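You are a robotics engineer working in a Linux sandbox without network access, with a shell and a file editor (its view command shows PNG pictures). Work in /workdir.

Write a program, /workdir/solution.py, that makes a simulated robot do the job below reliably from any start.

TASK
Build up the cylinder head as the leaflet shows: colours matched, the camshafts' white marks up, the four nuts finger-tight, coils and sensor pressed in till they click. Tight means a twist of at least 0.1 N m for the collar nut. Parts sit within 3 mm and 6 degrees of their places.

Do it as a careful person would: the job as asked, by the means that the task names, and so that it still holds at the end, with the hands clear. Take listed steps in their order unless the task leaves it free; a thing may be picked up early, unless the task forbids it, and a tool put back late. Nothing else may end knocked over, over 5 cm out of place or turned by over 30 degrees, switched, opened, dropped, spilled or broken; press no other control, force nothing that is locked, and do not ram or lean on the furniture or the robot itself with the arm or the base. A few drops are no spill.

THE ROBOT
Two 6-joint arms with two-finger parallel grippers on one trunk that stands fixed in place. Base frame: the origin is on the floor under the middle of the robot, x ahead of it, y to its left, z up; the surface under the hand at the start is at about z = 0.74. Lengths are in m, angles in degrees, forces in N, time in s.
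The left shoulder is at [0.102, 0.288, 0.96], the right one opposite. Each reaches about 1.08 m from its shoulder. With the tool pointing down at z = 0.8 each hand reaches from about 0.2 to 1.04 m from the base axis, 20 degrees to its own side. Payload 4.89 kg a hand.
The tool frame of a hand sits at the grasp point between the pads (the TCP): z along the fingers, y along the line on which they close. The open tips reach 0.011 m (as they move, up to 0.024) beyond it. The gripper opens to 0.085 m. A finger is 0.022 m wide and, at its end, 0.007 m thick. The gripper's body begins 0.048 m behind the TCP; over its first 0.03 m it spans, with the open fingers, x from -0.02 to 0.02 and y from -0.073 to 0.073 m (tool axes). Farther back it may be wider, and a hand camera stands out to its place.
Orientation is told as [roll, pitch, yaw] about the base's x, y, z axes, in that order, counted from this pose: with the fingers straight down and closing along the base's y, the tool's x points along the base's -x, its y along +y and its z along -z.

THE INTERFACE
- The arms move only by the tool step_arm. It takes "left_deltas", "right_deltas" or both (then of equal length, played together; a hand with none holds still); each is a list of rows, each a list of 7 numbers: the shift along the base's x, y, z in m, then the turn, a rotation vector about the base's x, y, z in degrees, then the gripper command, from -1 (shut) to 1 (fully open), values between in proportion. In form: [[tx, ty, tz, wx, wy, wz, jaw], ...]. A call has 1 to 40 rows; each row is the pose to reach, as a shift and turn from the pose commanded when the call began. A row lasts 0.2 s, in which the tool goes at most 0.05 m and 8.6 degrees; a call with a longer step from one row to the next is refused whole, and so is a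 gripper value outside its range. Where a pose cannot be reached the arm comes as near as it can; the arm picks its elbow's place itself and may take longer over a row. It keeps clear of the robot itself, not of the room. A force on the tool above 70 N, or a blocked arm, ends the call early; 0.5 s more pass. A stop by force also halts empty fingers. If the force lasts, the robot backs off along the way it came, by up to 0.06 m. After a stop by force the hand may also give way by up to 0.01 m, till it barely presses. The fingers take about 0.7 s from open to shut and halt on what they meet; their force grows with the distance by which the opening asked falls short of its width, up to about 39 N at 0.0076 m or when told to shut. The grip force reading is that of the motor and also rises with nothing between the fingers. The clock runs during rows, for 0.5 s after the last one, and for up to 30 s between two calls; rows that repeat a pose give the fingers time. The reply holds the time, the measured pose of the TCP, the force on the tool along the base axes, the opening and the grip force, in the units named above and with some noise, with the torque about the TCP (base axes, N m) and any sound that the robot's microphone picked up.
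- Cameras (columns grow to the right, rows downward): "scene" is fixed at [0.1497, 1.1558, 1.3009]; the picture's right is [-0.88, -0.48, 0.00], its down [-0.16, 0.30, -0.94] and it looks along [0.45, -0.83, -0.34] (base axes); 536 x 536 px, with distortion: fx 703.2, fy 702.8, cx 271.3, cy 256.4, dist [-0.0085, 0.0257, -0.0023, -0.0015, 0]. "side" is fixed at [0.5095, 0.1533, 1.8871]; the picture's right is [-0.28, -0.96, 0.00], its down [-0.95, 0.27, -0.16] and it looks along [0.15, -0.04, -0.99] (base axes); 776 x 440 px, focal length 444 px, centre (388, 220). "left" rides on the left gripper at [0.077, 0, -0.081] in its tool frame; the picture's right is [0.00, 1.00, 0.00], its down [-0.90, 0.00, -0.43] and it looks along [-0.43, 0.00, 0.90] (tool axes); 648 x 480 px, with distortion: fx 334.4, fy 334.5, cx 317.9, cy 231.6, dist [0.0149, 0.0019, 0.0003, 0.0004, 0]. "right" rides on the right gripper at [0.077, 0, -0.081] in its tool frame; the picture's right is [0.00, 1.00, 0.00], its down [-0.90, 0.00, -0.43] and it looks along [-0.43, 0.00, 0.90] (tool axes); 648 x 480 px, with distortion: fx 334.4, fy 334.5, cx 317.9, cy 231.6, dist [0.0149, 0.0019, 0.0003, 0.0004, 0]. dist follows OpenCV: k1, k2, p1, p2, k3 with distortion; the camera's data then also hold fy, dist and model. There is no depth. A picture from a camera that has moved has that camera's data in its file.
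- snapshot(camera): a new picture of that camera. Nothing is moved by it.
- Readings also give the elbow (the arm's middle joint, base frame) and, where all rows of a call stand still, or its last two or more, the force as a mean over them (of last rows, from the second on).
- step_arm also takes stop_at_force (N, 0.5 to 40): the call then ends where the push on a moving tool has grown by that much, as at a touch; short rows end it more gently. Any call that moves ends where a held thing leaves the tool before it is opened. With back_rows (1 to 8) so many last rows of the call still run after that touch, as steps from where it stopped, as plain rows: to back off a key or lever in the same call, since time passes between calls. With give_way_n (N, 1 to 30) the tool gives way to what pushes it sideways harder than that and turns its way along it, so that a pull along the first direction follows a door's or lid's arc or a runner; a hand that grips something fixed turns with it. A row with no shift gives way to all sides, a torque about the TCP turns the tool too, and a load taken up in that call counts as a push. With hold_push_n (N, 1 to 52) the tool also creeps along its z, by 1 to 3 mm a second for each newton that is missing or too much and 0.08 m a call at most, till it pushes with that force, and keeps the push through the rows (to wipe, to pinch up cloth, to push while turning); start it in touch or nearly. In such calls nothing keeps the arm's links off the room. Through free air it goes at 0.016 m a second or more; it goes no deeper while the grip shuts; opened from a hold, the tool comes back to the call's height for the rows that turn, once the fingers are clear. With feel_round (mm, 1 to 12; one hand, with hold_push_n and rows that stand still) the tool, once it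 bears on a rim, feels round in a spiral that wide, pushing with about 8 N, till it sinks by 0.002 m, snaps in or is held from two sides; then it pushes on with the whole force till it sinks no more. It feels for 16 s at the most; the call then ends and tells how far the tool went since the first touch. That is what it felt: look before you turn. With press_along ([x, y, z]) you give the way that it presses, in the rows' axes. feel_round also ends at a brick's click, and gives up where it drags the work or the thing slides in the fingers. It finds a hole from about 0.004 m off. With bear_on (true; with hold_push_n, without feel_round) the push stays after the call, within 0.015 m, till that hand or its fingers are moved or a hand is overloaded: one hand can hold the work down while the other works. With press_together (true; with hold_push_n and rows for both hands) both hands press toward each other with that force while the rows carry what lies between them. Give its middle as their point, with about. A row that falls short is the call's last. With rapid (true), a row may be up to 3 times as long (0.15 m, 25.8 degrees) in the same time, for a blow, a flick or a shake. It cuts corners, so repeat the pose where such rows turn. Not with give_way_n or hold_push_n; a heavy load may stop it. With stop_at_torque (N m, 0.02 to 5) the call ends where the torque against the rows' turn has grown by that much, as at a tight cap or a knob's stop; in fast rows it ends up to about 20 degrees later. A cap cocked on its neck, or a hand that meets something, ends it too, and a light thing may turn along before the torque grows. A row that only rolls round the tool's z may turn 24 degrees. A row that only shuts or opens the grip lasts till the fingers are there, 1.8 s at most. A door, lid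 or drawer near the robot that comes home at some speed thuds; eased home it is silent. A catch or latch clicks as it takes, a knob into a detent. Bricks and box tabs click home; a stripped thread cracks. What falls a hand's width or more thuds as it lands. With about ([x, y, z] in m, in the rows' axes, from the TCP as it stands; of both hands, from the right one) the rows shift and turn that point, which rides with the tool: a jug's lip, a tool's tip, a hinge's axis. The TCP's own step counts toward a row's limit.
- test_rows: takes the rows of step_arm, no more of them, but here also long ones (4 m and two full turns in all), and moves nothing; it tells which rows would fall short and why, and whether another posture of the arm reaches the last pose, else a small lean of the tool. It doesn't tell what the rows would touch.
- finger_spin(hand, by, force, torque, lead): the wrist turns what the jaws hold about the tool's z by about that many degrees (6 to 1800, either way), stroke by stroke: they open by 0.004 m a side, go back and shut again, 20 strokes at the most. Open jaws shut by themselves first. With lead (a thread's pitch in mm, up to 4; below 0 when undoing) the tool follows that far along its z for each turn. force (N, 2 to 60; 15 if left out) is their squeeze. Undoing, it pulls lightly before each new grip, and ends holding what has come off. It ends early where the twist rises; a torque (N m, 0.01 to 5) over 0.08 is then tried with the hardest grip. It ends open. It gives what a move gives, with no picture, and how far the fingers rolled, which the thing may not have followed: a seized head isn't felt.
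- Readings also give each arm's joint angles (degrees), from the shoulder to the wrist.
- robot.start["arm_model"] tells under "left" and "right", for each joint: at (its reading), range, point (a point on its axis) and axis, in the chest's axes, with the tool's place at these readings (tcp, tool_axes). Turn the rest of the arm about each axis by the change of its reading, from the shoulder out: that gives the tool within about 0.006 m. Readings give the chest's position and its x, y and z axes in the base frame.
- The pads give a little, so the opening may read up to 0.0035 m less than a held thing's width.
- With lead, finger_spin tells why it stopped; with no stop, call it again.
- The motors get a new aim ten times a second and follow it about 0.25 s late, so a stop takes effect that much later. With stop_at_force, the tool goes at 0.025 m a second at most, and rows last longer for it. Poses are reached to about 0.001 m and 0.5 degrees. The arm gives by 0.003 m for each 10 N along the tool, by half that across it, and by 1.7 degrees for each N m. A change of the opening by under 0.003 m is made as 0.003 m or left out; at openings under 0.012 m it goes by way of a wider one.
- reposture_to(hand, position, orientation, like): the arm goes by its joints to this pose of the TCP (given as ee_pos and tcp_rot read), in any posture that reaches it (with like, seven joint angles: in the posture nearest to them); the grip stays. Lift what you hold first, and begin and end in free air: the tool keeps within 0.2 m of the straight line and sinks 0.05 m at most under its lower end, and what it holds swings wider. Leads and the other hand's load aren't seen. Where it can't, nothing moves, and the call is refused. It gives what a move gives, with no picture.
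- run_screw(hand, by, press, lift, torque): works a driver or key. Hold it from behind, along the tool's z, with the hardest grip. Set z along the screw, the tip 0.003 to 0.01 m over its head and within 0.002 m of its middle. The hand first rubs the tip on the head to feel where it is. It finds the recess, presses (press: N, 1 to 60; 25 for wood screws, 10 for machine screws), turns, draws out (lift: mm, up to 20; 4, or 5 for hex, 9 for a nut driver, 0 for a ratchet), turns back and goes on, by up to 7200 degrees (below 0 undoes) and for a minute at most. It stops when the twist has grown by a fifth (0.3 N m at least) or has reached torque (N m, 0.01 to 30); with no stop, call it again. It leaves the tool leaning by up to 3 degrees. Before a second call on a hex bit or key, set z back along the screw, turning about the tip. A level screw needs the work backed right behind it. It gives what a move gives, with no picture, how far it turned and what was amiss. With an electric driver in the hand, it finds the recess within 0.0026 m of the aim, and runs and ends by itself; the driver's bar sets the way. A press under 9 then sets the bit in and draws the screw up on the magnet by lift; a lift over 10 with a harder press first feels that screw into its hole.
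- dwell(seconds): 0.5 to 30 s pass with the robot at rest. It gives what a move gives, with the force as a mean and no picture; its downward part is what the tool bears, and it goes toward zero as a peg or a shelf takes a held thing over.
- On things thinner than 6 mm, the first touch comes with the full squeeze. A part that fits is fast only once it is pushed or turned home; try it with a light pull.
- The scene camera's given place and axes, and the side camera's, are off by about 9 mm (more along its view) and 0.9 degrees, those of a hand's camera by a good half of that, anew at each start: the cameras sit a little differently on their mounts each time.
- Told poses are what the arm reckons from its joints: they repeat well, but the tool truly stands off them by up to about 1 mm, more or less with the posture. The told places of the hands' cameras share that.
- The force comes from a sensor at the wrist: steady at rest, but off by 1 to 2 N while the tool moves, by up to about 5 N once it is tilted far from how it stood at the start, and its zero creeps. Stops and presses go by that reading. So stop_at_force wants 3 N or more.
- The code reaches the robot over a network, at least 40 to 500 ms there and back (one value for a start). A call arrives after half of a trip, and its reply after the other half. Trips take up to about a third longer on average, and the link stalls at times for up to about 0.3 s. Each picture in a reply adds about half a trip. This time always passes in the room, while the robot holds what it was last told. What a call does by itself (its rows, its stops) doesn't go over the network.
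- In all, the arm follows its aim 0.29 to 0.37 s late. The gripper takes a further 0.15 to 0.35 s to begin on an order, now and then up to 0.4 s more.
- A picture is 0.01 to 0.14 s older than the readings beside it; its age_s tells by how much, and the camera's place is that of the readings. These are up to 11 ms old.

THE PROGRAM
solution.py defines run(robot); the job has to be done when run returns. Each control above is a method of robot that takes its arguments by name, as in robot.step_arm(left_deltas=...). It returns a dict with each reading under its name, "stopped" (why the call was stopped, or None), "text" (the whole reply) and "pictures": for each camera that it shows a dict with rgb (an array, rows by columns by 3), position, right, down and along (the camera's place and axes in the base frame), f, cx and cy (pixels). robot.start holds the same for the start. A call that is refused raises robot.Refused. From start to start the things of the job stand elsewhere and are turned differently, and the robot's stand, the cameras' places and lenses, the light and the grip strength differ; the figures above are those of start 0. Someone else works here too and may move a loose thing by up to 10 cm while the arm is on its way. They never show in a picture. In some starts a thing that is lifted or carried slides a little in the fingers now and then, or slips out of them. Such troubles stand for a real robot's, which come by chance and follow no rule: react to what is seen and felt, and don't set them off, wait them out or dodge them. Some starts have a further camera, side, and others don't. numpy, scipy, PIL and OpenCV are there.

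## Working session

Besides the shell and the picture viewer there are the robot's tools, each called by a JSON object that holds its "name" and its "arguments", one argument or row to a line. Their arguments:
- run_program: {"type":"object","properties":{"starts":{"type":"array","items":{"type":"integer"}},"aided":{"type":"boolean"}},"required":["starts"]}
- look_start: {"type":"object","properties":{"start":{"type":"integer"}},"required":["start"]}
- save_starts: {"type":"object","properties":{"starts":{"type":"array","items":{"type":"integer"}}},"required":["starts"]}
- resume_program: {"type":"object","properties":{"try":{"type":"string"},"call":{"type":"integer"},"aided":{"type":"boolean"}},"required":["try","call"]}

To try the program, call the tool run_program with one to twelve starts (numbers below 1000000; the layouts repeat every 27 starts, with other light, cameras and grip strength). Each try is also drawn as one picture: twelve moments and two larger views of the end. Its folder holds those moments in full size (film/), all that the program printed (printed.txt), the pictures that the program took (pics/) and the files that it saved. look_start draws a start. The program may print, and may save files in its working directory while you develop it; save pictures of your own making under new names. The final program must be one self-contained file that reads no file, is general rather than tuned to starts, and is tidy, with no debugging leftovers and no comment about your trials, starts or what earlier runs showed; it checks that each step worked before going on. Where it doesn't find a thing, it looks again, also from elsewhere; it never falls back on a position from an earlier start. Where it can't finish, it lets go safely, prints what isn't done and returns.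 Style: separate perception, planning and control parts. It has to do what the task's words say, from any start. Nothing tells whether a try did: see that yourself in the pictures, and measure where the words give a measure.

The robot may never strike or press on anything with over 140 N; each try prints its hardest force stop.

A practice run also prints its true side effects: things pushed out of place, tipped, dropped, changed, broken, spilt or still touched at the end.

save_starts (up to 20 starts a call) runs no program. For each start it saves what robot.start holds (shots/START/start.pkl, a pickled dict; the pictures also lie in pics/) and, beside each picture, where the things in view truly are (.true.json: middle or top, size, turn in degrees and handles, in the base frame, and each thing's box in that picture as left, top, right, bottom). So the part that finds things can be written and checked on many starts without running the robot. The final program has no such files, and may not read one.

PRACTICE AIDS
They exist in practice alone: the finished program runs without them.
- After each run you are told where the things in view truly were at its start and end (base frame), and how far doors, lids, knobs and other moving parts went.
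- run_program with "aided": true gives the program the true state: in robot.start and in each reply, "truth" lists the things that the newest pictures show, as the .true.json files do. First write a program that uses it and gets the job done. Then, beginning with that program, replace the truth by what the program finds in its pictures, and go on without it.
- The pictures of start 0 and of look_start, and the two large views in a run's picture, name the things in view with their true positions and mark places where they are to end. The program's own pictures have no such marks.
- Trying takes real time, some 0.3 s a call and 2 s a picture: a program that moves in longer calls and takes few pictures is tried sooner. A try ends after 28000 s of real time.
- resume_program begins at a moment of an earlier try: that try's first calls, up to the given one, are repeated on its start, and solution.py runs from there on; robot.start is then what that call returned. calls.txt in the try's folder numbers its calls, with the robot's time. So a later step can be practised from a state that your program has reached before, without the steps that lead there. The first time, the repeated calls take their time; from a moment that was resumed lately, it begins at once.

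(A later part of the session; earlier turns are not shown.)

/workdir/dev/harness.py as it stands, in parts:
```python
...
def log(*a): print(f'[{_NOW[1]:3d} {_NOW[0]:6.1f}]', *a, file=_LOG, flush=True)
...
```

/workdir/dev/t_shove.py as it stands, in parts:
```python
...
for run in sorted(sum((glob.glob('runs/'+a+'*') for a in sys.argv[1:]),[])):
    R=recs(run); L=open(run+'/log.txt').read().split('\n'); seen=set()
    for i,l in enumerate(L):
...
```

{"name": "run_program", "arguments": {
  "starts": [34,35,37,40,41,42,43,44,52,55,57,47]
}}

```text
start 34: the program ran to its end; ended at 2051 s after 630 calls; force stops 0; side effects: none; picture: runs/016_start34/film.png
truly, at the start (base frame, m): red-dot tappet middle [0.59, 0.007, 0.752], turned -151.0 degrees; red-dot tappet middle [0.592, 0.105, 0.752], turned 127.0 degrees; red-dot tappet middle [0.975, 0.016, 0.752], turned 129.0 degrees; red-dot tappet middle [0.613, 0.29, 0.752], turned -55.0 degrees; red-band camshaft middle [0.78, 0.179, 0.771], turned -77.0 degrees; blue-dot tappet middle [0.666, 0.077, 0.752], turned 112.0 degrees; blue-dot tappet middle [0.62, 0.232, 0.752], turned 126.0 degrees; blue-dot tappet middle [0.921, -0.02, 0.752], turned 28.0 degrees; blue-dot tappet middle [0.647, 0.157, 0.752], turned -79.0 degrees; blue-band camshaft middle [0.851, 0.195, 0.771], turned -77.0 degrees; bearing bridge middle [0.641, -0.401, 0.75], turned 158.0 degrees; bearing bridge middle [0.922, -0.142, 0.75], turned -81.0 degrees; collar nut middle [0.602, -0.058, 0.747], turned -38.0 degrees; collar nut middle [0.826, -0.494, 0.747], turned 123.0 degrees; collar nut middle [1.036, -0.433, 0.747], turned -73.0 degrees; collar nut middle [0.804, -0.278, 0.747], turned -29.0 degrees
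truly, at the end (base frame, m): red-dot tappet middle [0.729, -0.013, 0.803], turned -91.0 degrees; red-dot tappet middle [0.729, -0.137, 0.803], turned -172.0 degrees; red-dot tappet middle [0.729, -0.047, 0.803], turned 160.0 degrees; red-dot tappet middle [0.729, -0.103, 0.803], turned 75.0 degrees; red-band camshaft middle [0.729, -0.083, 0.829], turned -90.0 degrees; blue-dot tappet middle [0.801, -0.137, 0.803], turned -140.0 degrees; blue-dot tappet middle [0.801, -0.103, 0.803], turned 151.0 degrees; blue-dot tappet middle [0.801, -0.013, 0.803], turned 103.0 degrees; blue-dot tappet middle [0.801, -0.047, 0.803], turned -61.0 degrees; blue-band camshaft middle [0.801, -0.083, 0.829], turned -90.0 degrees; bearing bridge middle [0.765, -0.165, 0.839], turned 90.0 degrees; bearing bridge middle [0.766, 0.015, 0.839], turned -90.0 degrees; collar nut middle [0.705, -0.165, 0.856], turned -63.0 degrees; collar nut middle [0.705, 0.015, 0.856], turned 163.0 degrees; collar nut middle [0.825, -0.165, 0.856], turned -85.0 degrees; collar nut middle [0.825, 0.015, 0.856], turned -24.0 degrees
The cylinder head is built up.

start 35: the program ran to its end; ended at 1714 s after 474 calls; force stops 0; side effects: none; picture: runs/016_start35/film.png
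truly, at the start (base frame, m): red-dot tappet middle [0.67, 0.284, 0.752], turned 86.0 degrees; red-dot tappet middle [0.573, -0.092, 0.752], turned 176.0 degrees; red-dot tappet middle [0.594, 0.036, 0.752], turned -135.0 degrees; red-dot tappet middle [0.594, 0.253, 0.752], turned 70.0 degrees; red-band camshaft middle [0.779, 0.242, 0.771], turned -91.0 degrees; blue-dot tappet middle [0.659, 0.111, 0.752], turned -69.0 degrees; blue-dot tappet middle [0.949, 0.107, 0.752], turned 131.0 degrees; blue-dot tappet middle [0.701, 0.216, 0.752], turned -130.0 degrees; blue-dot tappet middle [0.626, -0.043, 0.752], turned -51.0 degrees; blue-band camshaft middle [0.942, 0.272, 0.759], turned 88.0 degrees; bearing bridge middle [0.648, -0.152, 0.75], turned -19.0 degrees; bearing bridge middle [0.945, -0.117, 0.75], turned 117.0 degrees; collar nut middle [0.923, 0.029, 0.747], turned 179.0 degrees; collar nut middle [0.761, -0.28, 0.747], turned -163.0 degrees; collar nut middle [0.613, -0.278, 0.747], turned -126.0 degrees; collar nut middle [0.584, -0.212, 0.747], turned -33.0 degrees
truly, at the end (base frame, m): red-dot tappet middle [0.729, 0.003, 0.803], turned 37.0 degrees; red-dot tappet middle [0.729, -0.087, 0.803], turned -101.0 degrees; red-dot tappet middle [0.729, 0.037, 0.803], turned -76.0 degrees; red-dot tappet middle [0.729, -0.053, 0.803], turned 82.0 degrees; red-band camshaft middle [0.729, -0.033, 0.829], turned -90.0 degrees; blue-dot tappet middle [0.801, -0.087, 0.803], turned 60.0 degrees; blue-dot tappet middle [0.801, 0.003, 0.803], turned 81.0 degrees; blue-dot tappet middle [0.801, -0.053, 0.803], turned 169.0 degrees; blue-dot tappet middle [0.801, 0.037, 0.803], turned 20.0 degrees; blue-band camshaft middle [0.801, -0.034, 0.829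], turned -90.0 degrees; bearing bridge middle [0.765, 0.064, 0.839], turned -90.0 degrees; bearing bridge middle [0.766, -0.115, 0.839], turned 90.0 degrees; collar nut middle [0.825, 0.065, 0.856], turned 125.0 degrees; collar nut middle [0.705, 0.065, 0.856], turned -139.0 degrees; collar nut middle [0.705, -0.115, 0.856], turned -123.0 degrees; collar nut middle [0.825, -0.115, 0.856], turned -25.0 degrees
The cylinder head is built up.

start 37: the program ran to its end; ended at 1582 s after 432 calls; force stops 0; side effects: none; picture: runs/016_start37/film.png
truly, at the start (base frame, m): red-dot tappet middle [0.638, -0.138, 0.752], turned -131.0 degrees; red-dot tappet middle [0.592, -0.33, 0.752], turned 116.0 degrees; red-dot tappet middle [0.524, -0.346, 0.752], turned -35.0 degrees; red-dot tappet middle [0.662, -0.389, 0.752], turned 66.0 degrees; red-band camshaft middle [0.819, -0.4, 0.771], turned -136.0 degrees; blue-dot tappet middle [0.829, -0.26, 0.752], turned 165.0 degrees; blue-dot tappet middle [0.692, -0.197, 0.752], turned 84.0 degrees; blue-dot tappet middle [0.752, -0.553, 0.752], turned -133.0 degrees; blue-dot tappet middle [0.741, -0.606, 0.752], turned 132.0 degrees; blue-band camshaft middle [0.749, -0.239, 0.759], turned 42.0 degrees; bearing bridge middle [0.393, -0.522, 0.75], turned -61.0 degrees; bearing bridge middle [0.537, -0.722, 0.75], turned -73.0 degrees; collar nut middle [0.689, -0.553, 0.747], turned -96.0 degrees; collar nut middle [0.287, -0.786, 0.747], turned 54.0 degrees; collar nut middle [0.468, -0.418, 0.747], turned -48.0 degrees; collar nut middle [0.193, -0.621, 0.747], turned 14.0 degrees
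truly, at the end (base frame, m): red-dot tappet middle [0.513, -0.518, 0.803], turned -136.0 degrees; red-dot tappet middle [0.553, -0.478, 0.803], turned 134.0 degrees; red-dot tappet middle [0.489, -0.542, 0.803], turned 25.0 degrees; red-dot tappet middle [0.577, -0.454, 0.803], turned 111.0 degrees; red-band camshaft middle [0.527, -0.504, 0.829], turned -135.0 degrees; blue-dot tappet middle [0.565, -0.568, 0.803], turned 172.0 degrees; blue-dot tappet middle [0.604, -0.529, 0.803], turned 91.0 degrees; blue-dot tappet middle [0.628, -0.505, 0.803], turned -41.0 degrees; blue-dot tappet middle [0.54, -0.593, 0.803], turned -151.0 degrees; blue-band camshaft middle [0.579, -0.554, 0.829], turned -135.0 degrees; bearing bridge middle [0.623, -0.459, 0.839], turned -135.0 degrees; bearing bridge middle [0.496, -0.587, 0.839], turned -135.0 degrees; collar nut middle [0.665, -0.502, 0.856], turned -84.0 degrees; collar nut middle [0.538, -0.629, 0.856], turned 110.0 degrees; collar nut middle [0.58, -0.417, 0.856], turned -63.0 degrees; collar nut middle [0.453, -0.544, 0.856], turned 42.0 degrees
The cylinder head is built up.

start 40: the program ran to its end; ended at 1652 s after 476 calls; force stops 0; side effects: none; picture: runs/016_start40/film.png
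truly, at the start (base frame, m): red-dot tappet middle [0.617, 0.249, 0.752], turned 73.0 degrees; red-dot tappet middle [0.52, 0.267, 0.752], turned -56.0 degrees; red-dot tappet middle [0.524, 0.105, 0.752], turned 33.0 degrees; red-dot tappet middle [0.814, -0.072, 0.752], turned -117.0 degrees; red-band camshaft middle [0.746, 0.282, 0.771], turned -108.0 degrees; blue-dot tappet middle [0.618, 0.388, 0.752], turned -170.0 degrees; blue-dot tappet middle [0.586, 0.14, 0.752], turned 50.0 degrees; blue-dot tappet middle [0.549, 0.204, 0.752], turned -53.0 degrees; blue-dot tappet middle [0.589, 0.08, 0.752], turned 159.0 degrees; blue-band camshaft middle [0.865, 0.242, 0.759], turned -104.0 degrees; bearing bridge middle [0.875, -0.028, 0.75], turned 171.0 degrees; bearing bridge middle [0.573, -0.046, 0.75], turned -141.0 degrees; collar nut middle [0.69, -0.362, 0.747], turned -58.0 degrees; collar nut middle [0.652, -0.127, 0.747], turned -100.0 degrees; collar nut middle [0.622, -0.204, 0.747], turned 100.0 degrees; collar nut middle [0.886, -0.265, 0.747], turned 92.0 degrees
truly, at the end (base frame, m): red-dot tappet middle [0.679, 0.053, 0.803], turned 23.0 degrees; red-dot tappet middle [0.679, -0.003, 0.803], turned -107.0 degrees; red-dot tappet middle [0.679, -0.037, 0.803], turned -44.0 degrees; red-dot tappet middle [0.679, 0.087, 0.803], turned 153.0 degrees; red-band camshaft middle [0.679, 0.017, 0.829], turned -90.0 degrees; blue-dot tappet middle [0.751, -0.003, 0.803], turned 113.0 degrees; blue-dot tappet middle [0.751, 0.087, 0.803], turned -18.0 degrees; blue-dot tappet middle [0.751, 0.053, 0.803], turned -104.0 degrees; blue-dot tappet middle [0.751, -0.037, 0.803], turned 112.0 degrees; blue-band camshaft middle [0.751, 0.016, 0.829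], turned -90.0 degrees; bearing bridge middle [0.715, -0.066, 0.839], turned 90.0 degrees; bearing bridge middle [0.716, 0.115, 0.839], turned -90.0 degrees; collar nut middle [0.655, -0.065, 0.856], turned -127.0 degrees; collar nut middle [0.775, 0.115, 0.856], turned -41.0 degrees; collar nut middle [0.655, 0.115, 0.856], turned -6.0 degrees; collar nut middle [0.775, -0.065, 0.856], turned 96.0 degrees
The cylinder head is built up.

start 41: the program ran to its end; ended at 1679 s after 453 calls; force stops 0; side effects: none; picture: runs/016_start41/film.png
truly, at the start (base frame, m): red-dot tappet middle [0.611, 0.288, 0.752], turned -168.0 degrees; red-dot tappet middle [0.699, 0.405, 0.752], turned -15.0 degrees; red-dot tappet middle [0.669, 0.361, 0.752], turned -97.0 degrees; red-dot tappet middle [0.782, -0.151, 0.752], turned 98.0 degrees; red-band camshaft middle [0.834, 0.284, 0.771], turned -86.0 degrees; blue-dot tappet middle [0.72, 0.292, 0.752], turned -49.0 degrees; blue-dot tappet middle [0.676, 0.085, 0.752], turned -18.0 degrees; blue-dot tappet middle [0.666, 0.154, 0.752], turned 79.0 degrees; blue-dot tappet middle [0.719, 0.188, 0.752], turned -43.0 degrees; blue-band camshaft middle [0.987, 0.24, 0.759], turned 80.0 degrees; bearing bridge middle [0.927, -0.102, 0.75], turned 104.0 degrees; bearing bridge middle [0.878, -0.207, 0.75], turned -81.0 degrees; collar nut middle [0.721, -0.239, 0.747], turned -28.0 degrees; collar nut middle [0.682, -0.254, 0.747], turned 20.0 degrees; collar nut middle [0.698, -0.049, 0.747], turned 132.0 degrees; collar nut middle [1.112, -0.323, 0.747], turned 71.0 degrees
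truly, at the end (base frame, m): red-dot tappet middle [0.779, -0.037, 0.803], turned 101.0 degrees; red-dot tappet middle [0.779, -0.003, 0.803], turned -92.0 degrees; red-dot tappet middle [0.779, 0.053, 0.803], turned 179.0 degrees; red-dot tappet middle [0.779, 0.087, 0.803], turned 166.0 degrees; red-band camshaft middle [0.779, 0.017, 0.829], turned -90.0 degrees; blue-dot tappet middle [0.851, -0.003, 0.803], turned -111.0 degrees; blue-dot tappet middle [0.851, 0.087, 0.803], turned -81.0 degrees; blue-dot tappet middle [0.851, 0.053, 0.803], turned 30.0 degrees; blue-dot tappet middle [0.851, -0.037, 0.803], turned -4.0 degrees; blue-band camshaft middle [0.851, 0.017, 0.829], turned -90.0 degrees; bearing bridge middle [0.816, 0.115, 0.839], turned 90.0 degrees; bearing bridge middle [0.815, -0.065, 0.839], turned -90.0 degrees; collar nut middle [0.875, 0.115, 0.856], turned -10.0 degrees; collar nut middle [0.755, 0.115, 0.856], turned 29.0 degrees; collar nut middle [0.697, -0.069, 0.747], turned 151.0 degrees; collar nut middle [0.875, -0.065, 0.856], turned 35.0 degrees
Stopped: the nut 4 could not be fitted: a nut can't be taken.
Not done: nut 4, sensor, coil 1, coil 2

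start 42: the program ran to its end; ended at 1714 s after 505 calls; force stops 0; side effects: none; picture: runs/016_start42/film.png
truly, at the start (base frame, m): red-dot tappet middle [0.645, 0.299, 0.752], turned 101.0 degrees; red-dot tappet middle [0.705, 0.147, 0.752], turned -136.0 degrees; red-dot tappet middle [0.616, 0.15, 0.752], turned -60.0 degrees; red-dot tappet middle [0.695, -0.033, 0.752], turned -172.0 degrees; red-band camshaft middle [0.745, 0.308, 0.759], turned 81.0 degrees; blue-dot tappet middle [0.66, 0.223, 0.752], turned -90.0 degrees; blue-dot tappet middle [0.639, 0.367, 0.752], turned 144.0 degrees; blue-dot tappet middle [1.005, 0.338, 0.752], turned 11.0 degrees; blue-dot tappet middle [0.681, 0.088, 0.752], turned 147.0 degrees; blue-band camshaft middle [0.926, 0.292, 0.771], turned -90.0 degrees; bearing bridge middle [0.951, 0.005, 0.75], turned -16.0 degrees; bearing bridge middle [0.663, -0.178, 0.75], turned 13.0 degrees; collar nut middle [0.72, -0.092, 0.747], turned 45.0 degrees; collar nut middle [0.632, -0.013, 0.747], turned 131.0 degrees; collar nut middle [0.737, -0.333, 0.747], turned 121.0 degrees; collar nut middle [0.862, -0.304, 0.747], turned -9.0 degrees
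truly, at the end (base frame, m): red-dot tappet middle [0.779, -0.003, 0.803], turned 45.0 degrees; red-dot tappet middle [0.779, -0.037, 0.803], turned 119.0 degrees; red-dot tappet middle [0.779, 0.053, 0.803], turned -103.0 degrees; red-dot tappet middle [0.779, 0.087, 0.803], turned 111.0 degrees; red-band camshaft middle [0.779, 0.016, 0.829], turned -90.0 degrees; blue-dot tappet middle [0.851, -0.037, 0.803], turned -34.0 degrees; blue-dot tappet middle [0.851, -0.003, 0.803], turned 80.0 degrees; blue-dot tappet middle [0.851, 0.053, 0.803], turned -49.0 degrees; blue-dot tappet middle [0.851, 0.087, 0.803], turned 73.0 degrees; blue-band camshaft middle [0.851, 0.017, 0.829], turned -90.0 degrees; bearing bridge middle [0.816, -0.065, 0.839], turned 90.0 degrees; bearing bridge middle [0.816, 0.115, 0.839], turned 90.0 degrees; collar nut middle [0.875, 0.115, 0.856], turned 154.0 degrees; collar nut middle [0.755, 0.115, 0.856], turned 117.0 degrees; collar nut middle [0.755, -0.065, 0.856], turned 176.0 degrees; collar nut middle [0.875, -0.065, 0.856], turned -25.0 degrees
The cylinder head is built up.

start 43: the program did not end by itself; ended at 636 s after 273 calls; force stops 1, the hardest at 82 N; side effects: th cam red is still touched; picture: runs/016_start43/film.png
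truly, at the start (base frame, m): red-dot tappet middle [0.573, 0.107, 0.752], turned 75.0 degrees; red-dot tappet middle [0.63, 0.179, 0.752], turned -104.0 degrees; red-dot tappet middle [0.54, 0.205, 0.752], turned -50.0 degrees; red-dot tappet middle [0.62, -0.136, 0.752], turned -66.0 degrees; red-band camshaft middle [0.584, 0.454, 0.759], turned -131.0 degrees; blue-dot tappet middle [0.555, 0.299, 0.752], turned 159.0 degrees; blue-dot tappet middle [0.952, 0.12, 0.752], turned -42.0 degrees; blue-dot tappet middle [0.844, 0.106, 0.752], turned -76.0 degrees; blue-dot tappet middle [0.553, -0.075, 0.752], turned 140.0 degrees; blue-band camshaft middle [0.817, 0.304, 0.771], turned -99.0 degrees; bearing bridge middle [0.673, -0.195, 0.75], turned -97.0 degrees; bearing bridge middle [0.818, -0.382, 0.75], turned 101.0 degrees; collar nut middle [0.841, 0.042, 0.747], turned 130.0 degrees; collar nut middle [0.545, -0.23, 0.747], turned 91.0 degrees; collar nut middle [0.895, -0.177, 0.747], turned 20.0 degrees; collar nut middle [0.605, -0.051, 0.747], turned 112.0 degrees
truly, at the end (base frame, m): red-dot tappet middle [0.679, 0.087, 0.803], turned 2.0 degrees; red-dot tappet middle [0.679, -0.037, 0.803], turned -171.0 degrees; red-dot tappet middle [0.679, -0.003, 0.803], turned -98.0 degrees; red-dot tappet middle [0.679, 0.053, 0.803], turned -74.0 degrees; red-band camshaft middle [0.584, 0.454, 0.771], turned -131.0 degrees; blue-dot tappet middle [0.751, -0.003, 0.803], turned 108.0 degrees; blue-dot tappet middle [0.751, 0.053, 0.803], turned -88.0 degrees; blue-dot tappet middle [0.751, 0.087, 0.803], turned -159.0 degrees; blue-dot tappet middle [0.751, -0.037, 0.803], turned 88.0 degrees; blue-band camshaft middle [0.751, 0.017, 0.829], turned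 -90.0 degrees; bearing bridge middle [0.673, -0.195, 0.75], turned -97.0 degrees; bearing bridge middle [0.818, -0.382, 0.75], turned 101.0 degrees; collar nut middle [0.841, 0.042, 0.747], turned 130.0 degrees; collar nut middle [0.605, -0.051, 0.747], turned 112.0 degrees; ignition coil middle [0.566, 0.02, 0.753], turned 159.0 degrees; ignition coil middle [0.924, -0.095, 0.753], turned 108.0 degrees
solution.py:1587: UserWarning: Graph has negative weights: dijkstra will give inaccurate results if the graph contains negative cycles. Consider johnson or bellman_ford.
  _, before = dijkstra(graph, indices=nodes[first], return_predecessors=True)
terminate called after throwing an instance of 'std::bad_alloc'
  what():  std::bad_alloc

start 44: the program ran to its end; ended at 45 s after 16 calls; force stops 0; side effects: none; picture: runs/016_start44/film.png
truly, at the start (base frame, m): red-dot tappet middle [0.432, 0.04, 0.752], turned 175.0 degrees; red-dot tappet middle [0.322, -0.084, 0.752], turned 158.0 degrees; red-dot tappet middle [0.326, -0.233, 0.752], turned 49.0 degrees; red-dot tappet middle [0.33, 0.053, 0.752], turned 80.0 degrees; red-band camshaft middle [0.504, 0.042, 0.771], turned -90.0 degrees; blue-dot tappet middle [0.371, -0.002, 0.752], turned -90.0 degrees; blue-dot tappet middle [0.699, 0.03, 0.752], turned -78.0 degrees; blue-dot tappet middle [0.309, 0.112, 0.752], turned -77.0 degrees; blue-dot tappet middle [0.383, 0.179, 0.752], turned -63.0 degrees; blue-band camshaft middle [0.576, 0.042, 0.771], turned -90.0 degrees; bearing bridge middle [0.434, -0.435, 0.75], turned 74.0 degrees; bearing bridge middle [0.468, -0.64, 0.75], turned -117.0 degrees; collar nut middle [0.352, -0.666, 0.747], turned -88.0 degrees; collar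 nut middle [0.311, -0.513, 0.747], turned 48.0 degrees; collar nut middle [0.643, -0.301, 0.747], turned -152.0 degrees; collar nut middle [0.472, -0.363, 0.747], turned 166.0 degrees
truly, at the end (base frame, m): red-dot tappet middle [0.432, 0.04, 0.752], turned 175.0 degrees; red-dot tappet middle [0.322, -0.084, 0.752], turned 158.0 degrees; red-dot tappet middle [0.326, -0.233, 0.752], turned 49.0 degrees; red-dot tappet middle [0.33, 0.053, 0.752], turned 80.0 degrees; red-band camshaft middle [0.504, 0.042, 0.771], turned -90.0 degrees; blue-dot tappet middle [0.371, -0.002, 0.752], turned -90.0 degrees; blue-dot tappet middle [0.699, 0.03, 0.752], turned -78.0 degrees; blue-dot tappet middle [0.309, 0.112, 0.752], turned -77.0 degrees; blue-dot tappet middle [0.383, 0.179, 0.752], turned -63.0 degrees; blue-band camshaft middle [0.576, 0.042, 0.771], turned -90.0 degrees; bearing bridge middle [0.434, -0.435, 0.75], turned 74.0 degrees; bearing bridge middle [0.468, -0.64, 0.75], turned -117.0 degrees; collar nut middle [0.352, -0.666, 0.747], turned -88.0 degrees; collar nut middle [0.311, -0.513, 0.747], turned 48.0 degrees; collar nut middle [0.643, -0.301, 0.747], turned -152.0 degrees; collar nut middle [0.472, -0.363, 0.747], turned 166.0 degrees
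Stopped: the right arm did not get to its pose (None).
Not done: blue tappet 1, blue tappet 2, blue tappet 3, blue tappet 4, red tappet 1, red tappet 2, red tappet 3, red tappet 4, blue camshaft, red camshaft, bridge 1, bridge 2, nut 1, nut 2, nut 3, nut 4, sensor, coil 1, coil 2

start 52: the program ran to its end; ended at 1968 s after 580 calls; force stops 0; side effects: none; picture: runs/016_start52/film.png
truly, at the start (base frame, m): red-dot tappet middle [0.611, 0.01, 0.752], turned -36.0 degrees; red-dot tappet middle [0.656, 0.06, 0.752], turned 140.0 degrees; red-dot tappet middle [0.707, -0.034, 0.752], turned -9.0 degrees; red-dot tappet middle [0.996, 0.019, 0.752], turned 13.0 degrees; red-band camshaft middle [1.006, 0.194, 0.759], turned 84.0 degrees; blue-dot tappet middle [0.729, 0.316, 0.752], turned 109.0 degrees; blue-dot tappet middle [0.663, 0.157, 0.752], turned 100.0 degrees; blue-dot tappet middle [0.617, 0.291, 0.752], turned 151.0 degrees; blue-dot tappet middle [0.615, -0.138, 0.752], turned 37.0 degrees; blue-band camshaft middle [0.805, 0.39, 0.758], turned 171.0 degrees; bearing bridge middle [0.865, -0.205, 0.75], turned -90.0 degrees; bearing bridge middle [0.737, -0.24, 0.75], turned 1.0 degrees; collar nut middle [0.655, -0.42, 0.747], turned -153.0 degrees; collar nut middle [0.667, -0.17, 0.747], turned -80.0 degrees; collar nut middle [0.604, -0.217, 0.747], turned 136.0 degrees; collar nut middle [0.963, -0.261, 0.747], turned -162.0 degrees
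truly, at the end (base frame, m): red-dot tappet middle [0.779, 0.003, 0.803], turned -7.0 degrees; red-dot tappet middle [0.779, -0.087, 0.803], turned -160.0 degrees; red-dot tappet middle [0.779, 0.037, 0.803], turned 91.0 degrees; red-dot tappet middle [0.779, -0.053, 0.803], turned -72.0 degrees; red-band camshaft middle [0.779, -0.033, 0.829], turned -90.0 degrees; blue-dot tappet middle [0.851, 0.003, 0.803], turned 53.0 degrees; blue-dot tappet middle [0.851, -0.087, 0.803], turned 160.0 degrees; blue-dot tappet middle [0.851, -0.053, 0.803], turned 174.0 degrees; blue-dot tappet middle [0.851, 0.037, 0.803], turned -14.0 degrees; blue-band camshaft middle [0.851, -0.033, 0.829], turned -90.0 degrees; bearing bridge middle [0.815, 0.064, 0.839], turned 90.0 degrees; bearing bridge middle [0.816, -0.115, 0.839], turned -90.0 degrees; collar nut middle [0.755, -0.115, 0.856], turned -150.0 degrees; collar nut middle [0.875, 0.065, 0.856], turned -68.0 degrees; collar nut middle [0.875, -0.115, 0.856], turned 155.0 degrees; collar nut middle [0.755, 0.065, 0.856], turned -138.0 degrees
The cylinder head is built up.

start 55: the program ran to its end; ended at 2017 s after 578 calls; force stops 0; side effects: none; picture: runs/016_start55/film.png
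truly, at the start (base frame, m): red-dot tappet middle [0.542, 0.276, 0.752], turned -25.0 degrees; red-dot tappet middle [0.61, 0.11, 0.752], turned -70.0 degrees; red-dot tappet middle [0.584, 0.052, 0.752], turned -17.0 degrees; red-dot tappet middle [0.536, -0.08, 0.752], turned -82.0 degrees; red-band camshaft middle [0.857, 0.05, 0.759], turned -83.0 degrees; blue-dot tappet middle [0.649, 0.198, 0.752], turned 85.0 degrees; blue-dot tappet middle [0.547, 0.175, 0.752], turned 150.0 degrees; blue-dot tappet middle [0.585, -0.014, 0.752], turned -172.0 degrees; blue-dot tappet middle [0.521, 0.022, 0.752], turned -6.0 degrees; blue-band camshaft middle [0.789, 0.338, 0.764], turned 3.0 degrees; bearing bridge middle [0.795, -0.195, 0.75], turned 125.0 degrees; bearing bridge middle [0.59, -0.277, 0.75], turned -5.0 degrees; collar nut middle [0.665, -0.137, 0.747], turned 38.0 degrees; collar nut middle [0.642, -0.372, 0.747], turned 47.0 degrees; collar nut middle [0.881, -0.095, 0.747], turned 162.0 degrees; collar nut middle [0.686, -0.178, 0.747], turned -119.0 degrees
truly, at the end (base frame, m): red-dot tappet middle [0.679, -0.003, 0.803], turned -84.0 degrees; red-dot tappet middle [0.679, -0.037, 0.803], turned -144.0 degrees; red-dot tappet middle [0.679, 0.087, 0.803], turned -87.0 degrees; red-dot tappet middle [0.679, 0.053, 0.803], turned -107.0 degrees; red-band camshaft middle [0.679, 0.017, 0.829], turned -90.0 degrees; blue-dot tappet middle [0.751, -0.037, 0.803], turned 1.0 degrees; blue-dot tappet middle [0.751, -0.003, 0.803], turned 95.0 degrees; blue-dot tappet middle [0.751, 0.087, 0.803], turned 120.0 degrees; blue-dot tappet middle [0.751, 0.053, 0.803], turned -45.0 degrees; blue-band camshaft middle [0.751, 0.017, 0.829], turned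 -90.0 degrees; bearing bridge middle [0.716, 0.115, 0.839], turned 90.0 degrees; bearing bridge middle [0.716, -0.065, 0.839], turned 90.0 degrees; collar nut middle [0.775, -0.065, 0.856], turned 50.0 degrees; collar nut middle [0.655, -0.065, 0.856], turned 43.0 degrees; collar nut middle [0.775, 0.115, 0.856], turned 148.0 degrees; collar nut middle [0.655, 0.115, 0.856], turned -167.0 degrees
The cylinder head is built up.

start 57: the program ran to its end; ended at 1540 s after 455 calls; force stops 0; side effects: none; picture: runs/016_start57/film.png
truly, at the start (base frame, m): red-dot tappet middle [0.639, 0.031, 0.752], turned -12.0 degrees; red-dot tappet middle [0.639, -0.167, 0.752], turned 157.0 degrees; red-dot tappet middle [0.65, 0.213, 0.752], turned 119.0 degrees; red-dot tappet middle [0.643, 0.09, 0.752], turned 91.0 degrees; red-band camshaft middle [0.79, 0.134, 0.771], turned -102.0 degrees; blue-dot tappet middle [0.683, 0.16, 0.752], turned -89.0 degrees; blue-dot tappet middle [0.962, 0.182, 0.752], turned -160.0 degrees; blue-dot tappet middle [0.594, 0.082, 0.752], turned -22.0 degrees; blue-dot tappet middle [0.58, -0.081, 0.752], turned 50.0 degrees; blue-band camshaft middle [0.86, 0.119, 0.771], turned -102.0 degrees; bearing bridge middle [0.938, -0.138, 0.75], turned 176.0 degrees; bearing bridge middle [0.849, -0.289, 0.75], turned 90.0 degrees; collar nut middle [0.65, -0.115, 0.747], turned 100.0 degrees; collar nut middle [0.65, -0.498, 0.747], turned -64.0 degrees; collar nut middle [0.589, -0.483, 0.747], turned -38.0 degrees; collar nut middle [0.671, -0.3, 0.747], turned 122.0 degrees
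truly, at the end (base frame, m): red-dot tappet middle [0.729, -0.187, 0.803], turned 55.0 degrees; red-dot tappet middle [0.729, -0.063, 0.803], turned -123.0 degrees; red-dot tappet middle [0.729, -0.153, 0.803], turned 138.0 degrees; red-dot tappet middle [0.729, -0.097, 0.803], turned 116.0 degrees; red-band camshaft middle [0.729, -0.133, 0.829], turned -90.0 degrees; blue-dot tappet middle [0.801, -0.097, 0.803], turned -68.0 degrees; blue-dot tappet middle [0.801, -0.153, 0.803], turned 148.0 degrees; blue-dot tappet middle [0.801, -0.187, 0.803], turned 42.0 degrees; blue-dot tappet middle [0.801, -0.063, 0.803], turned 119.0 degrees; blue-band camshaft middle [0.801, -0.133, 0.829], turned -90.0 degrees; bearing bridge middle [0.766, -0.035, 0.839], turned 90.0 degrees; bearing bridge middle [0.765, -0.215, 0.839], turned 90.0 degrees; collar nut middle [0.825, -0.035, 0.856], turned 95.0 degrees; collar nut middle [0.825, -0.215, 0.856], turned -26.0 degrees; collar nut middle [0.705, -0.215, 0.856], turned -62.0 degrees; collar nut middle [0.705, -0.035, 0.856], turned 121.0 degrees
The cylinder head is built up.

start 47: the program ran to its end; ended at 1704 s after 447 calls; force stops 0; side effects: none; picture: runs/016_start47/film.png
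truly, at the start (base frame, m): red-dot tappet middle [0.722, 0.322, 0.752], turned -168.0 degrees; red-dot tappet middle [0.649, 0.094, 0.752], turned -90.0 degrees; red-dot tappet middle [0.76, 0.274, 0.752], turned -130.0 degrees; red-dot tappet middle [0.679, 0.027, 0.752], turned -5.0 degrees; red-band camshaft middle [0.907, 0.216, 0.771], turned -72.0 degrees; blue-dot tappet middle [0.793, 0.154, 0.752], turned -25.0 degrees; blue-dot tappet middle [0.717, 0.373, 0.752], turned -106.0 degrees; blue-dot tappet middle [0.947, -0.021, 0.752], turned 51.0 degrees; blue-dot tappet middle [0.717, 0.182, 0.752], turned 87.0 degrees; blue-band camshaft middle [0.976, 0.238, 0.771], turned -72.0 degrees; bearing bridge middle [0.768, -0.171, 0.75], turned -91.0 degrees; bearing bridge middle [0.977, -0.193, 0.75], turned -145.0 degrees; collar nut middle [0.695, 0.137, 0.747], turned 15.0 degrees; collar nut middle [0.658, -0.146, 0.747], turned 104.0 degrees; collar nut middle [0.706, -0.39, 0.747], turned -156.0 degrees; collar nut middle [0.709, -0.079, 0.747], turned -173.0 degrees
truly, at the end (base frame, m): red-dot tappet middle [0.779, -0.053, 0.803], turned 123.0 degrees; red-dot tappet middle [0.779, -0.087, 0.803], turned -169.0 degrees; red-dot tappet middle [0.779, 0.003, 0.803], turned 163.0 degrees; red-dot tappet middle [0.779, 0.037, 0.803], turned -64.0 degrees; red-band camshaft middle [0.779, -0.033, 0.829], turned -90.0 degrees; blue-dot tappet middle [0.851, 0.037, 0.803], turned -102.0 degrees; blue-dot tappet middle [0.851, 0.003, 0.803], turned 164.0 degrees; blue-dot tappet middle [0.851, -0.053, 0.803], turned 86.0 degrees; blue-dot tappet middle [0.851, -0.087, 0.803], turned 144.0 degrees; blue-band camshaft middle [0.851, -0.033, 0.829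], turned -90.0 degrees; bearing bridge middle [0.815, -0.115, 0.839], turned 90.0 degrees; bearing bridge middle [0.815, 0.065, 0.839], turned -90.0 degrees; collar nut middle [0.755, 0.065, 0.856], turned -3.0 degrees; collar nut middle [0.875, 0.065, 0.856], turned 125.0 degrees; collar nut middle [0.875, -0.115, 0.856], turned -145.0 degrees; collar nut middle [0.755, -0.115, 0.856], turned 133.0 degrees
The cylinder head is built up.
```

```bash
cd /workdir && python3 dev/sum.py 016 | cut -c1-1300
```

```text
===== 016_start34 layout 7
 <44> found all head [764 -74 805] [array([0.11, -0.15, -0.38]), array([-0.11, 0.15, 0.38])]
 #red tappet 3: <146> FOUND red tappet [592 197 751] [0.01 -0.01 1.] 0.85 stage 0 <155>  w 0.0 29 stopped in row 5 (right hand): the held thing left the tool <167> FOUND red tappet [608 167 752] [1. 0.01 -0.01] 0.77 stage 0 <170> == 3 right cost 2.7 final False lean 24 24 to [0. 0. 1.]
 #red tappet 4: <202> == 4 right cost 5.9 final False lean 45 45 to [0. 0. 1.]
 #bridge 2: <295>  w 0.0 31 stopped in row 9 (right hand): the held thing left the tool <306> FOUND bridge [694 -335 749] [0.02 -0. 1.] 0.85 stage 0
 #nut 1: <342> spun 2154 twist 2250
 #nut 2: <362> spun 2164 twist 2115
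 #nut 3: <366> == nut 3 right cost 2.2 final False lean 24 24 to [0. 0. 1.] <394> spun 2164 twist 2352
 #nut 4: <460> FOUND nut [1077 -198 747] [0.63 -0.03 -0.78] 0.56 stage 2 <526> FOUND nut [602 -58 746] [-0. -0.01 1.] 0.87 stage 2 <540> spun 2190 twist 2434
 #coil 2: <590> == 2 right cost 1.9 final False lean 15 3 to [-1. -0. 0.06] <630> real time 2254 cpu 523
===== 016_start35 layout 8
 <46> found all head [764 -25 806] [array([-0.38, -0.12, -0.12]), array([0.38, 0.12, 0.12])]
 #blue tappet 2: <83> FOUND blue tappet [708 175 751] [-0.02 0.01 1.] 0.83 stage 0
 #nut 1: <298> spun 2151 twist 2094
 #nut 2: <317> spun 2151 twist 2296
 #nut 3: <336> spun 2151 twist 2258
 #nut 4: <352> spun 2202 twist 2371
 #sensor: <356> == right cost 2.0 final False lean 1 0 to [1. 0. 0.]
 #blue camshaft: <474> real time 1502 cpu 69
===== 016_start37 layout 10
 <40> found all head [558 -522 805] [array([0.1 , -0.07, 0.54]), array([-0.1 , 0.07, -0.54])]
 #nut 1: <261> spun 2185 twist 2404
 #nut 2: <277> spun 2175 twist 2264
 #nut 3: <294> spun 2160 twist 2215
 #nut 4: <298> == nut 4 right cost 3.0 final False lean 24 24 to [0. 0. 1.] <324> spun 2159 twist 2353
 #sensor: <328> == right cost 1.9 final False lean 12 12 to [-1. -0. 0.]
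 #coil 2: <391> == 2 right cost 2.2 final False lean 27 28 to [1. 0. 0.06] <432> real time 1373 cpu 62
===== 016_start40 layout 13
 <45> found all head [714 24 806] [array([0.35, 0.09, 0.37]), array([-0.35, -0.09, -0.37])]
 #blue tappet 1: <60> FOUND blue tappet [539 49 752] [0. 0.01 1.] 0.84 stage 0
 #bridge 2: <242>  w 0.0 28 stopped in row 9 (right hand): the held thing left the tool <256> FOUND bridge [856 -69 749] [-0.04 -0. 1.] 0.87 stage 0 <264>  w 0.0 32 stopped in row 8 (right hand): the held thing left the tool <275> FOUND bridge [835 -101 749] [-0.01 0. 1.] 0.92 stage 0
 #nut 1: <312> spun 2151 twist 2351
 #nut 2: <331> spun 2255 twist 2357
 #nut 3: <351> spun 2152 twist 2119
 #nut 4: <370> spun 2265 twist 2181
 #coil 2: <428> == 2 right cost 1.5 final False lean 2 3 to [1. 0. 0.06] <434>  w 0.0 30 stopped in row 8 (right hand): the held thing left the tool <445> FOUND coil [835 -181 753] [1. -0. 0.06] 0.68 stage 0 <476> real time 1480 cpu 83
===== 016_start41 layout 14
 <48> found all head [815 24 806] [array([-0.08, -0.06, 0.39]), array([0.08, 0.06, -0.39])]
 #blue tappet 2: <77> FELT ROUND [0.03 -0.52 -0.22] [0.2 1. 7.]
 #blue tappet 3: <93> FELT ROUND [-1.06 0.53 0.8] [0.3 -0.2 1.3]
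 #blue camshaft: <190> == left cost 1.9 final False lean 8 16 to [1. -0. -0.]
 #nut 1: <292> spun 2176 twist 2319
 #nut 2: <309> spun 2176 twist 2523
 #nut 3: <313> == nut 3 right cost 6.6 final False lean 46 46 to [0. 0. 1.] <339> FELT ROUND [-3.86 -0.47 8.12] [0.5 -0.3 1.6] <342> spun 2151 twist 2335
 #nut 4: <374> FOUND nut [903 -312 756] [-1. 0.06 -0.04] 0.47 stage 1 <440> FOUND nut [1109 -147 803] [-0.83 0.04 0.56] 0.65 stage 2 <444> TROUBLE a nut can't be taken <448> TROUBLE a nut can't be taken <452> TROUBLE a nut can't be taken <453> real time 1709 cpu 333
===== 016_start42 layout 15
 <79> found {'coil': 1} head [814 24 804] [array([-0.18, 0. , -0.81]), array([0.18, -0. , 0.81])]
 #bridge 2: <270> == 2 right cost 11 final False lean 36 36 to [0. 0. 1.]
 #nut 1: <319> spun 2180 twist 2349
 #nut 2: <338> spun 2154 twist 2325
 #nut 3: <358> spun 2154 twist 2277
 #nut 4: <372> FOUND nut [693 -314 746] [0.01 0.01 1.] 0.85 stage 0 <389> spun 2132 twist 2482
 #sensor: <393> == right cost 3.2 final False lean 25 25 to [1. 0. 0.]
 #coil 2: <472> FOUND coil [819 -363 752] [1. 0. 0.06] 0.69 stage 0 <505> real time 1569 cpu 114
===== 016_start43 layout 16
 <73> found {'red camshaft': 0} head [714 25 805] [array([0.62, 0.22, 0.07]), array([-0.62, -0.22, -0.07])]
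 #red tappet 3: <169>  w 78 2.5 stops so far: 1, the hardest at 82 N | stopped in row 4 (left hand): the force on the tool passed its limit at 82 N (the <169> TROUBLE the left arm did not get to its pose (stopped in row 4 (left hand): the force on the tool passed its limit at 82 N (the re
 #red camshaft: <264> FOUND red camshaft [584 454 758] [0.99 -0.15 0.08] 0.54 stage 2 <264> TROUBLE a had to be looked for
===== 016_start44 layout 17
 <16> real time 24 cpu 1
===== 016_start47 layout 20
 <45> found all head [814 -24 805] [array([-0.17, -0.26, 0.34]), array([0.17, 0.26, -0.34])]
 #bridge 2: <233> == 2 left cost 5.2 final False lean 12 12 to [0. 0. 1.]
 #nut 1: <282> spun 2152 twist 2165
 #nut 2: <298> spun 2153 twist 2275
 #nut 3: <315> spun 2153 twist 2336
 #nut 4: <333> spun 2204 twist 2247
 #sensor: <338> == right cost 1.8 final False lean 15 0 to [1. 0. 0.]
 #coil 2: <407> == 2 right cost 2.9 final False lean 21 15 to [-1. -0. 0.06] <447> real time 1580 cpu 104
===== 016_start52 layout 25
 <46> found all head [815 -25 805] [array([0.07, 0.17, 0.14]), array([-0.07, -0.17, -0.14])]
 #red tappet 4: <163> == 4 left cost 4.0 final False lean 26 24 to [0. 0. 1.] <169>  w 0.0 24 stopped in row 10 (left hand): the held thing left the tool <180> FOUND red tappet [914 89 752] [0. -0.01 1.] 0.84 stage 0
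 #blue camshaft: <207> == left cost 1.6 final False lean 16 16 to [1. 0. 0.08] <234> FOUND blue camshaft [745 180 758] [-1. 0.05 0.08] 0.65 stage 0 <238> == left cost 7.4 final False lean 21 60 to [0.26 -0.96 -0.] <253> == left cost 2.6 final False lean 20 24 to [1. 0. 0.08]
 #red camshaft: <290> == left cost 2.6 final False lean 16 24 to [1. 0.01 -0.]
 #bridge 1: <328>  w 0.0 30 stopped in row 6 (right hand): the held thing left the tool <339> FOUND bridge [863 -186 749] [0.01 0. 1.] 0.89 stage 0
 #nut 1: <395> spun 2177 twist 2232
 #nut 2: <413> spun 2162 twist 2296
 #nut 3: <429> spun 2161 twist 2291
 #nut 4: <448> spun 2152 twist 2181
 #sensor: <452> == right cost 6.7 final False lean 25 25 to [1. 0. 0.]
 #coil 1: <492> == 1 right cost 3.5 final False lean 20 15 to [-1. -0. 0.06]
 #coil 2: <532> == 2 right cost 5.2 final False lean 27 32 to [0.96 0.26 0.06] <580> real time 1856 cpu 198
===== 016_start55 layout 1
 <46> found all head [715 24 805] [array([-0.01, 0.04, 0.]), array([0.01, -0.04, -0.])]
 #blue camshaft: <179> == left cost 0.7 final False lean 4 5 to [1. -0. -0.]
 #red camshaft: <210> == left cost 2.2 final False lean 1 17 to [1. -0. -0.] <255> FOUND nut [1023 44 807] [0.71 0.1 0.7] 0.54 stage 1
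 #nut 1: <324> FELT ROUND [-1.16 -0.95 8.54] [1.4 0.8 0.1] <327> spun 2176 twist 2304
 #nut 2: <346> spun 2150 twist 2456
 #nut 3: <408> FOUND nut [665 -137 746] [-0.01 -0.01 1.] 0.82 stage 2 <427> spun 2150 twist 2229
 #nut 4: <444> spun 2160 twist 2163
 #sensor: <449> == left cost 1.2 final False lean 0 0 to [1. 0. 0.]
 #coil 1: <488> == 1 left cost 1.8 final False lean 15 3 to [1. 0. 0.06]
 #coil 2: <531> == 2 right cost 2.4 final False lean 27 28 to [1. 0. 0.06] <578> real time 2198 cpu 402
===== 016_start57 layout 3
 <42> found all head [764 -124 805] [array([0.04, -0.13, -0.76]), array([-0.04, 0.13, 0.76])]
 #blue tappet 4: <99> FELT ROUND [-0.57 0.71 0.76] [0.8 -0.8 1.]
 #blue camshaft: <177> == left cost 0.7 final False lean 2 0 to [1. 0. -0.]
 #nut 1: <273> spun 2153 twist 1872
 #nut 2: <292> spun 2179 twist 2198
 #nut 3: <311> spun 2163 twist 2326
 #nut 4: <328> FELT ROUND [-0.09 -0.03 8.59] [-1.4 0.3 0.6] <331> spun 2159 twist 2527
 #coil 1: <361> == 1 right cost 2.0 final False lean 14 15 to [1. 0. 0.06]
 #coil 2: <405> == 2 right cost 1.9 final False lean 15 3 to [-1. -0. 0.06] <421> TROUBLE a has moved <455> real time 1416 cpu 71
```

```bash
cd /workdir && cat > dev/lg.py <<'E'
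# usage: lg.py RUN first last [width]: compact log between two call numbers
import sys,re,glob
run=glob.glob('runs/'+sys.argv[1])[0]; a,b=int(sys.argv[2]),int(sys.argv[3]); w=int(sys.argv[4]) if len(sys.argv)>4 else 190
for l in open(run+'/log.txt'):
    m=re.match(r'\[ *(\d+) +[\d.]+\] (.*)',l)
    if m and a<=int(m.group(1))<=b:
        t=re.sub(r'\s+',' ',m.group(2)).replace('[ ','[').replace(' ]',']').replace("'",''); t=re.sub(r' T \[.*?\]','',t); t=re.sub(r'(\d{3,})\.\d*',r'\1',t)
        print(m.group(1),t.strip()[:w])
E
python3 dev/lg.py 016_start43 250 280; echo; python3 dev/lg.py 016_start44 0 20
```

```text
250 . look right 81
251 . r 19 [938 -489 1059] [-13.7 -3.7 120] F [-0.1 -0.2 -0.3] w 85.3 0.1 stops so far: 1, the hardest at 82 N
252 . look right 82
253 . r 14 [887 -23.7 1060] [-0.1 27.8 179] F [0.3 -0.1 0.4] w 85.3 0.1 stops so far: 1, the hardest at 82 N
254 . look right 83
255 . r 29 [468 -522 1150] [-1.5 -7. 11.4] F [0.6 0.3 -0.1] w 85.3 0.1 stops so far: 1, the hardest at 82 N
256 . r 10 [328 -688 1180] [0.1 0.3 -44.8] F [0.3 0.2 -1.] w 85.3 0.0 stops so far: 1, the hardest at 82 N
257 . l 17 [438 282 1056] [14. -1. -40.] F [0.3 -1. -1.] w 84.8 0.1 stops so far: 1, the hardest at 82 N
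258 . look left 84
259 . l 13 [872 318 1002] [-2.5 -27.8 -39.3] F [-3.2 -1.3 0.6] w 84.8 0.0 stops so far: 1, the hardest at 82 N
260 . look left 85
260 CANDIDATE red camshaft [584 454 757] [1. 0. 0.08] 0.47
261 . l 11 [583 452 895] [-0.1 -0.2 -39.8] F [0.2 -0.1 -1.] w 84.8 0.0 stops so far: 1, the hardest at 82 N
262 . look left 86
263 . l 13 [646 453 881] [-27.5 -4.9 -98.9] F [0.8 1.5 0.2] w 84.8 0.0 stops so far: 1, the hardest at 82 N
264 . look left 87
264 track red camshaft 2 0.56 381 [0.19 0.12 0.46 0. -0.01 -0.06]
264 FOUND red camshaft [584 454 758] [0.99 -0.15 0.08] 0.54 stage 2
264 TROUBLE a red camshaft had to be looked for
265 . l 26 [620 453 890] [9.2 10.5 40.8] F [0.1 0.9 0.] w 84.8 0.1 stops so far: 1, the hardest at 82 N
266 . look left 88
267 . l 6 [563 429 892] [1. -14.1 39.9] F [1.4 -0.9 -0.7] w 84.8 0.1 stops so far: 1, the hardest at 82 N
268 . look left 89
268 track red camshaft 2 0.63 357 [0.28 -0.15 0.93 -0.02 0.05 0.11]
268 inspected red camshaft [585 454 759] [0.98 -0.16 0.08]
268 == red camshaft left cost 3.2 final True lean 14 7 to [1. 0. 0.]
269 . l 6 [581 464 822] [-14.3 0.2 50.] F [-1.4 -1. 0.2] w 34.0 0.0 stops so far: 1, the hardest at 82 N
270 . look left 90
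270 track red camshaft 1 0.6 152 [-0.16 -0.05 0.24 -0.19 0.03 -0.29]
270 track red camshaft 3 0.62 509 [0.14 0.04 -0.29 0.16 -0.05 0.23]
270 last look [-0.01 -0.02 -0.05]
271 . l 8 {stop_at_force: 5} [585 461 777] [-13.8 0. 50.] F [-1.4 -0.3 0.6] w 34.0 0.0 stops so far: 1, the hardest at 82 N
272 . l 1 [585 461 777] [-13.8 -0.1 50.] F [-1.5 -0.1 0.3] w 18.7 39.8 stops so far: 1, the hardest at 82 N
273 . l 5 {stop_at_force: 30} [584 461 789] [-13.8 -0.1 50.] F [-1.3 -0.4 -4.4] w 18.7 39.8 stops so far: 1, the hardest at 82 N

1 . l 20 [328 688 1179] [-0.2 -0.2 44.8] F [0.3 -0.1 0.1] w 85.1 0.1
2 . r 11 [328 -689 1179] [-0.1 0.1 -44.9] F [-0.1 0. -0.4] w 85.1 0.0
3 . r 23 [706 -33.7 1139] [-2.4 13.7 79.8] F [-0.4 -0.1 -0.7] w 85.1 0.0
4 . look right 0
5 . r 12 [554 -403 1140] [-1.3 13.8 39.8] F [-0.6 0.9 -0.2] w 85.1 0.1
6 . look right 1
7 . r 16 [328 -688 1180] [-0.1 -0.2 -45.] F [-0.2 -0.3 -0.2] w 85.1 0.0
8 . l 11 [564 420 1140] [-0.1 14.1 0.] F [0.9 0. 0.2] w 85.1 0.1
9 . look left 2
10 . l 16 [455 -115 1140] [1.4 13.9 -39.7] F [0.1 1.1 0.2] w 85.1 0.1
11 . look left 3
12 . l 22 [328 688 1179] [-0.1 0.3 44.8] F [0.1 0.2 0.1] w 85.1 0.1
13 . r 6 [330 -626 1077] [1.3 14. -39.7] F [-0.2 -0.8 1.4] w 85.1 0.1
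14 . look right 4
15 . r 23 [256 105 1077] [-2.9 12.7 74.8] F [-0.2 -0.6 -0.6] w 85.1 0.1 right hand out of reach, approached as far as the arm can: row 21 (row 21: the arm would meet the other arm; short by 0.0
16 . r 22 [328 -689 1179] [0.1 -0.1 -44.8] F [0. 0.3 0.4] w 85.1 0.1
16 real time 24 cpu 1
```

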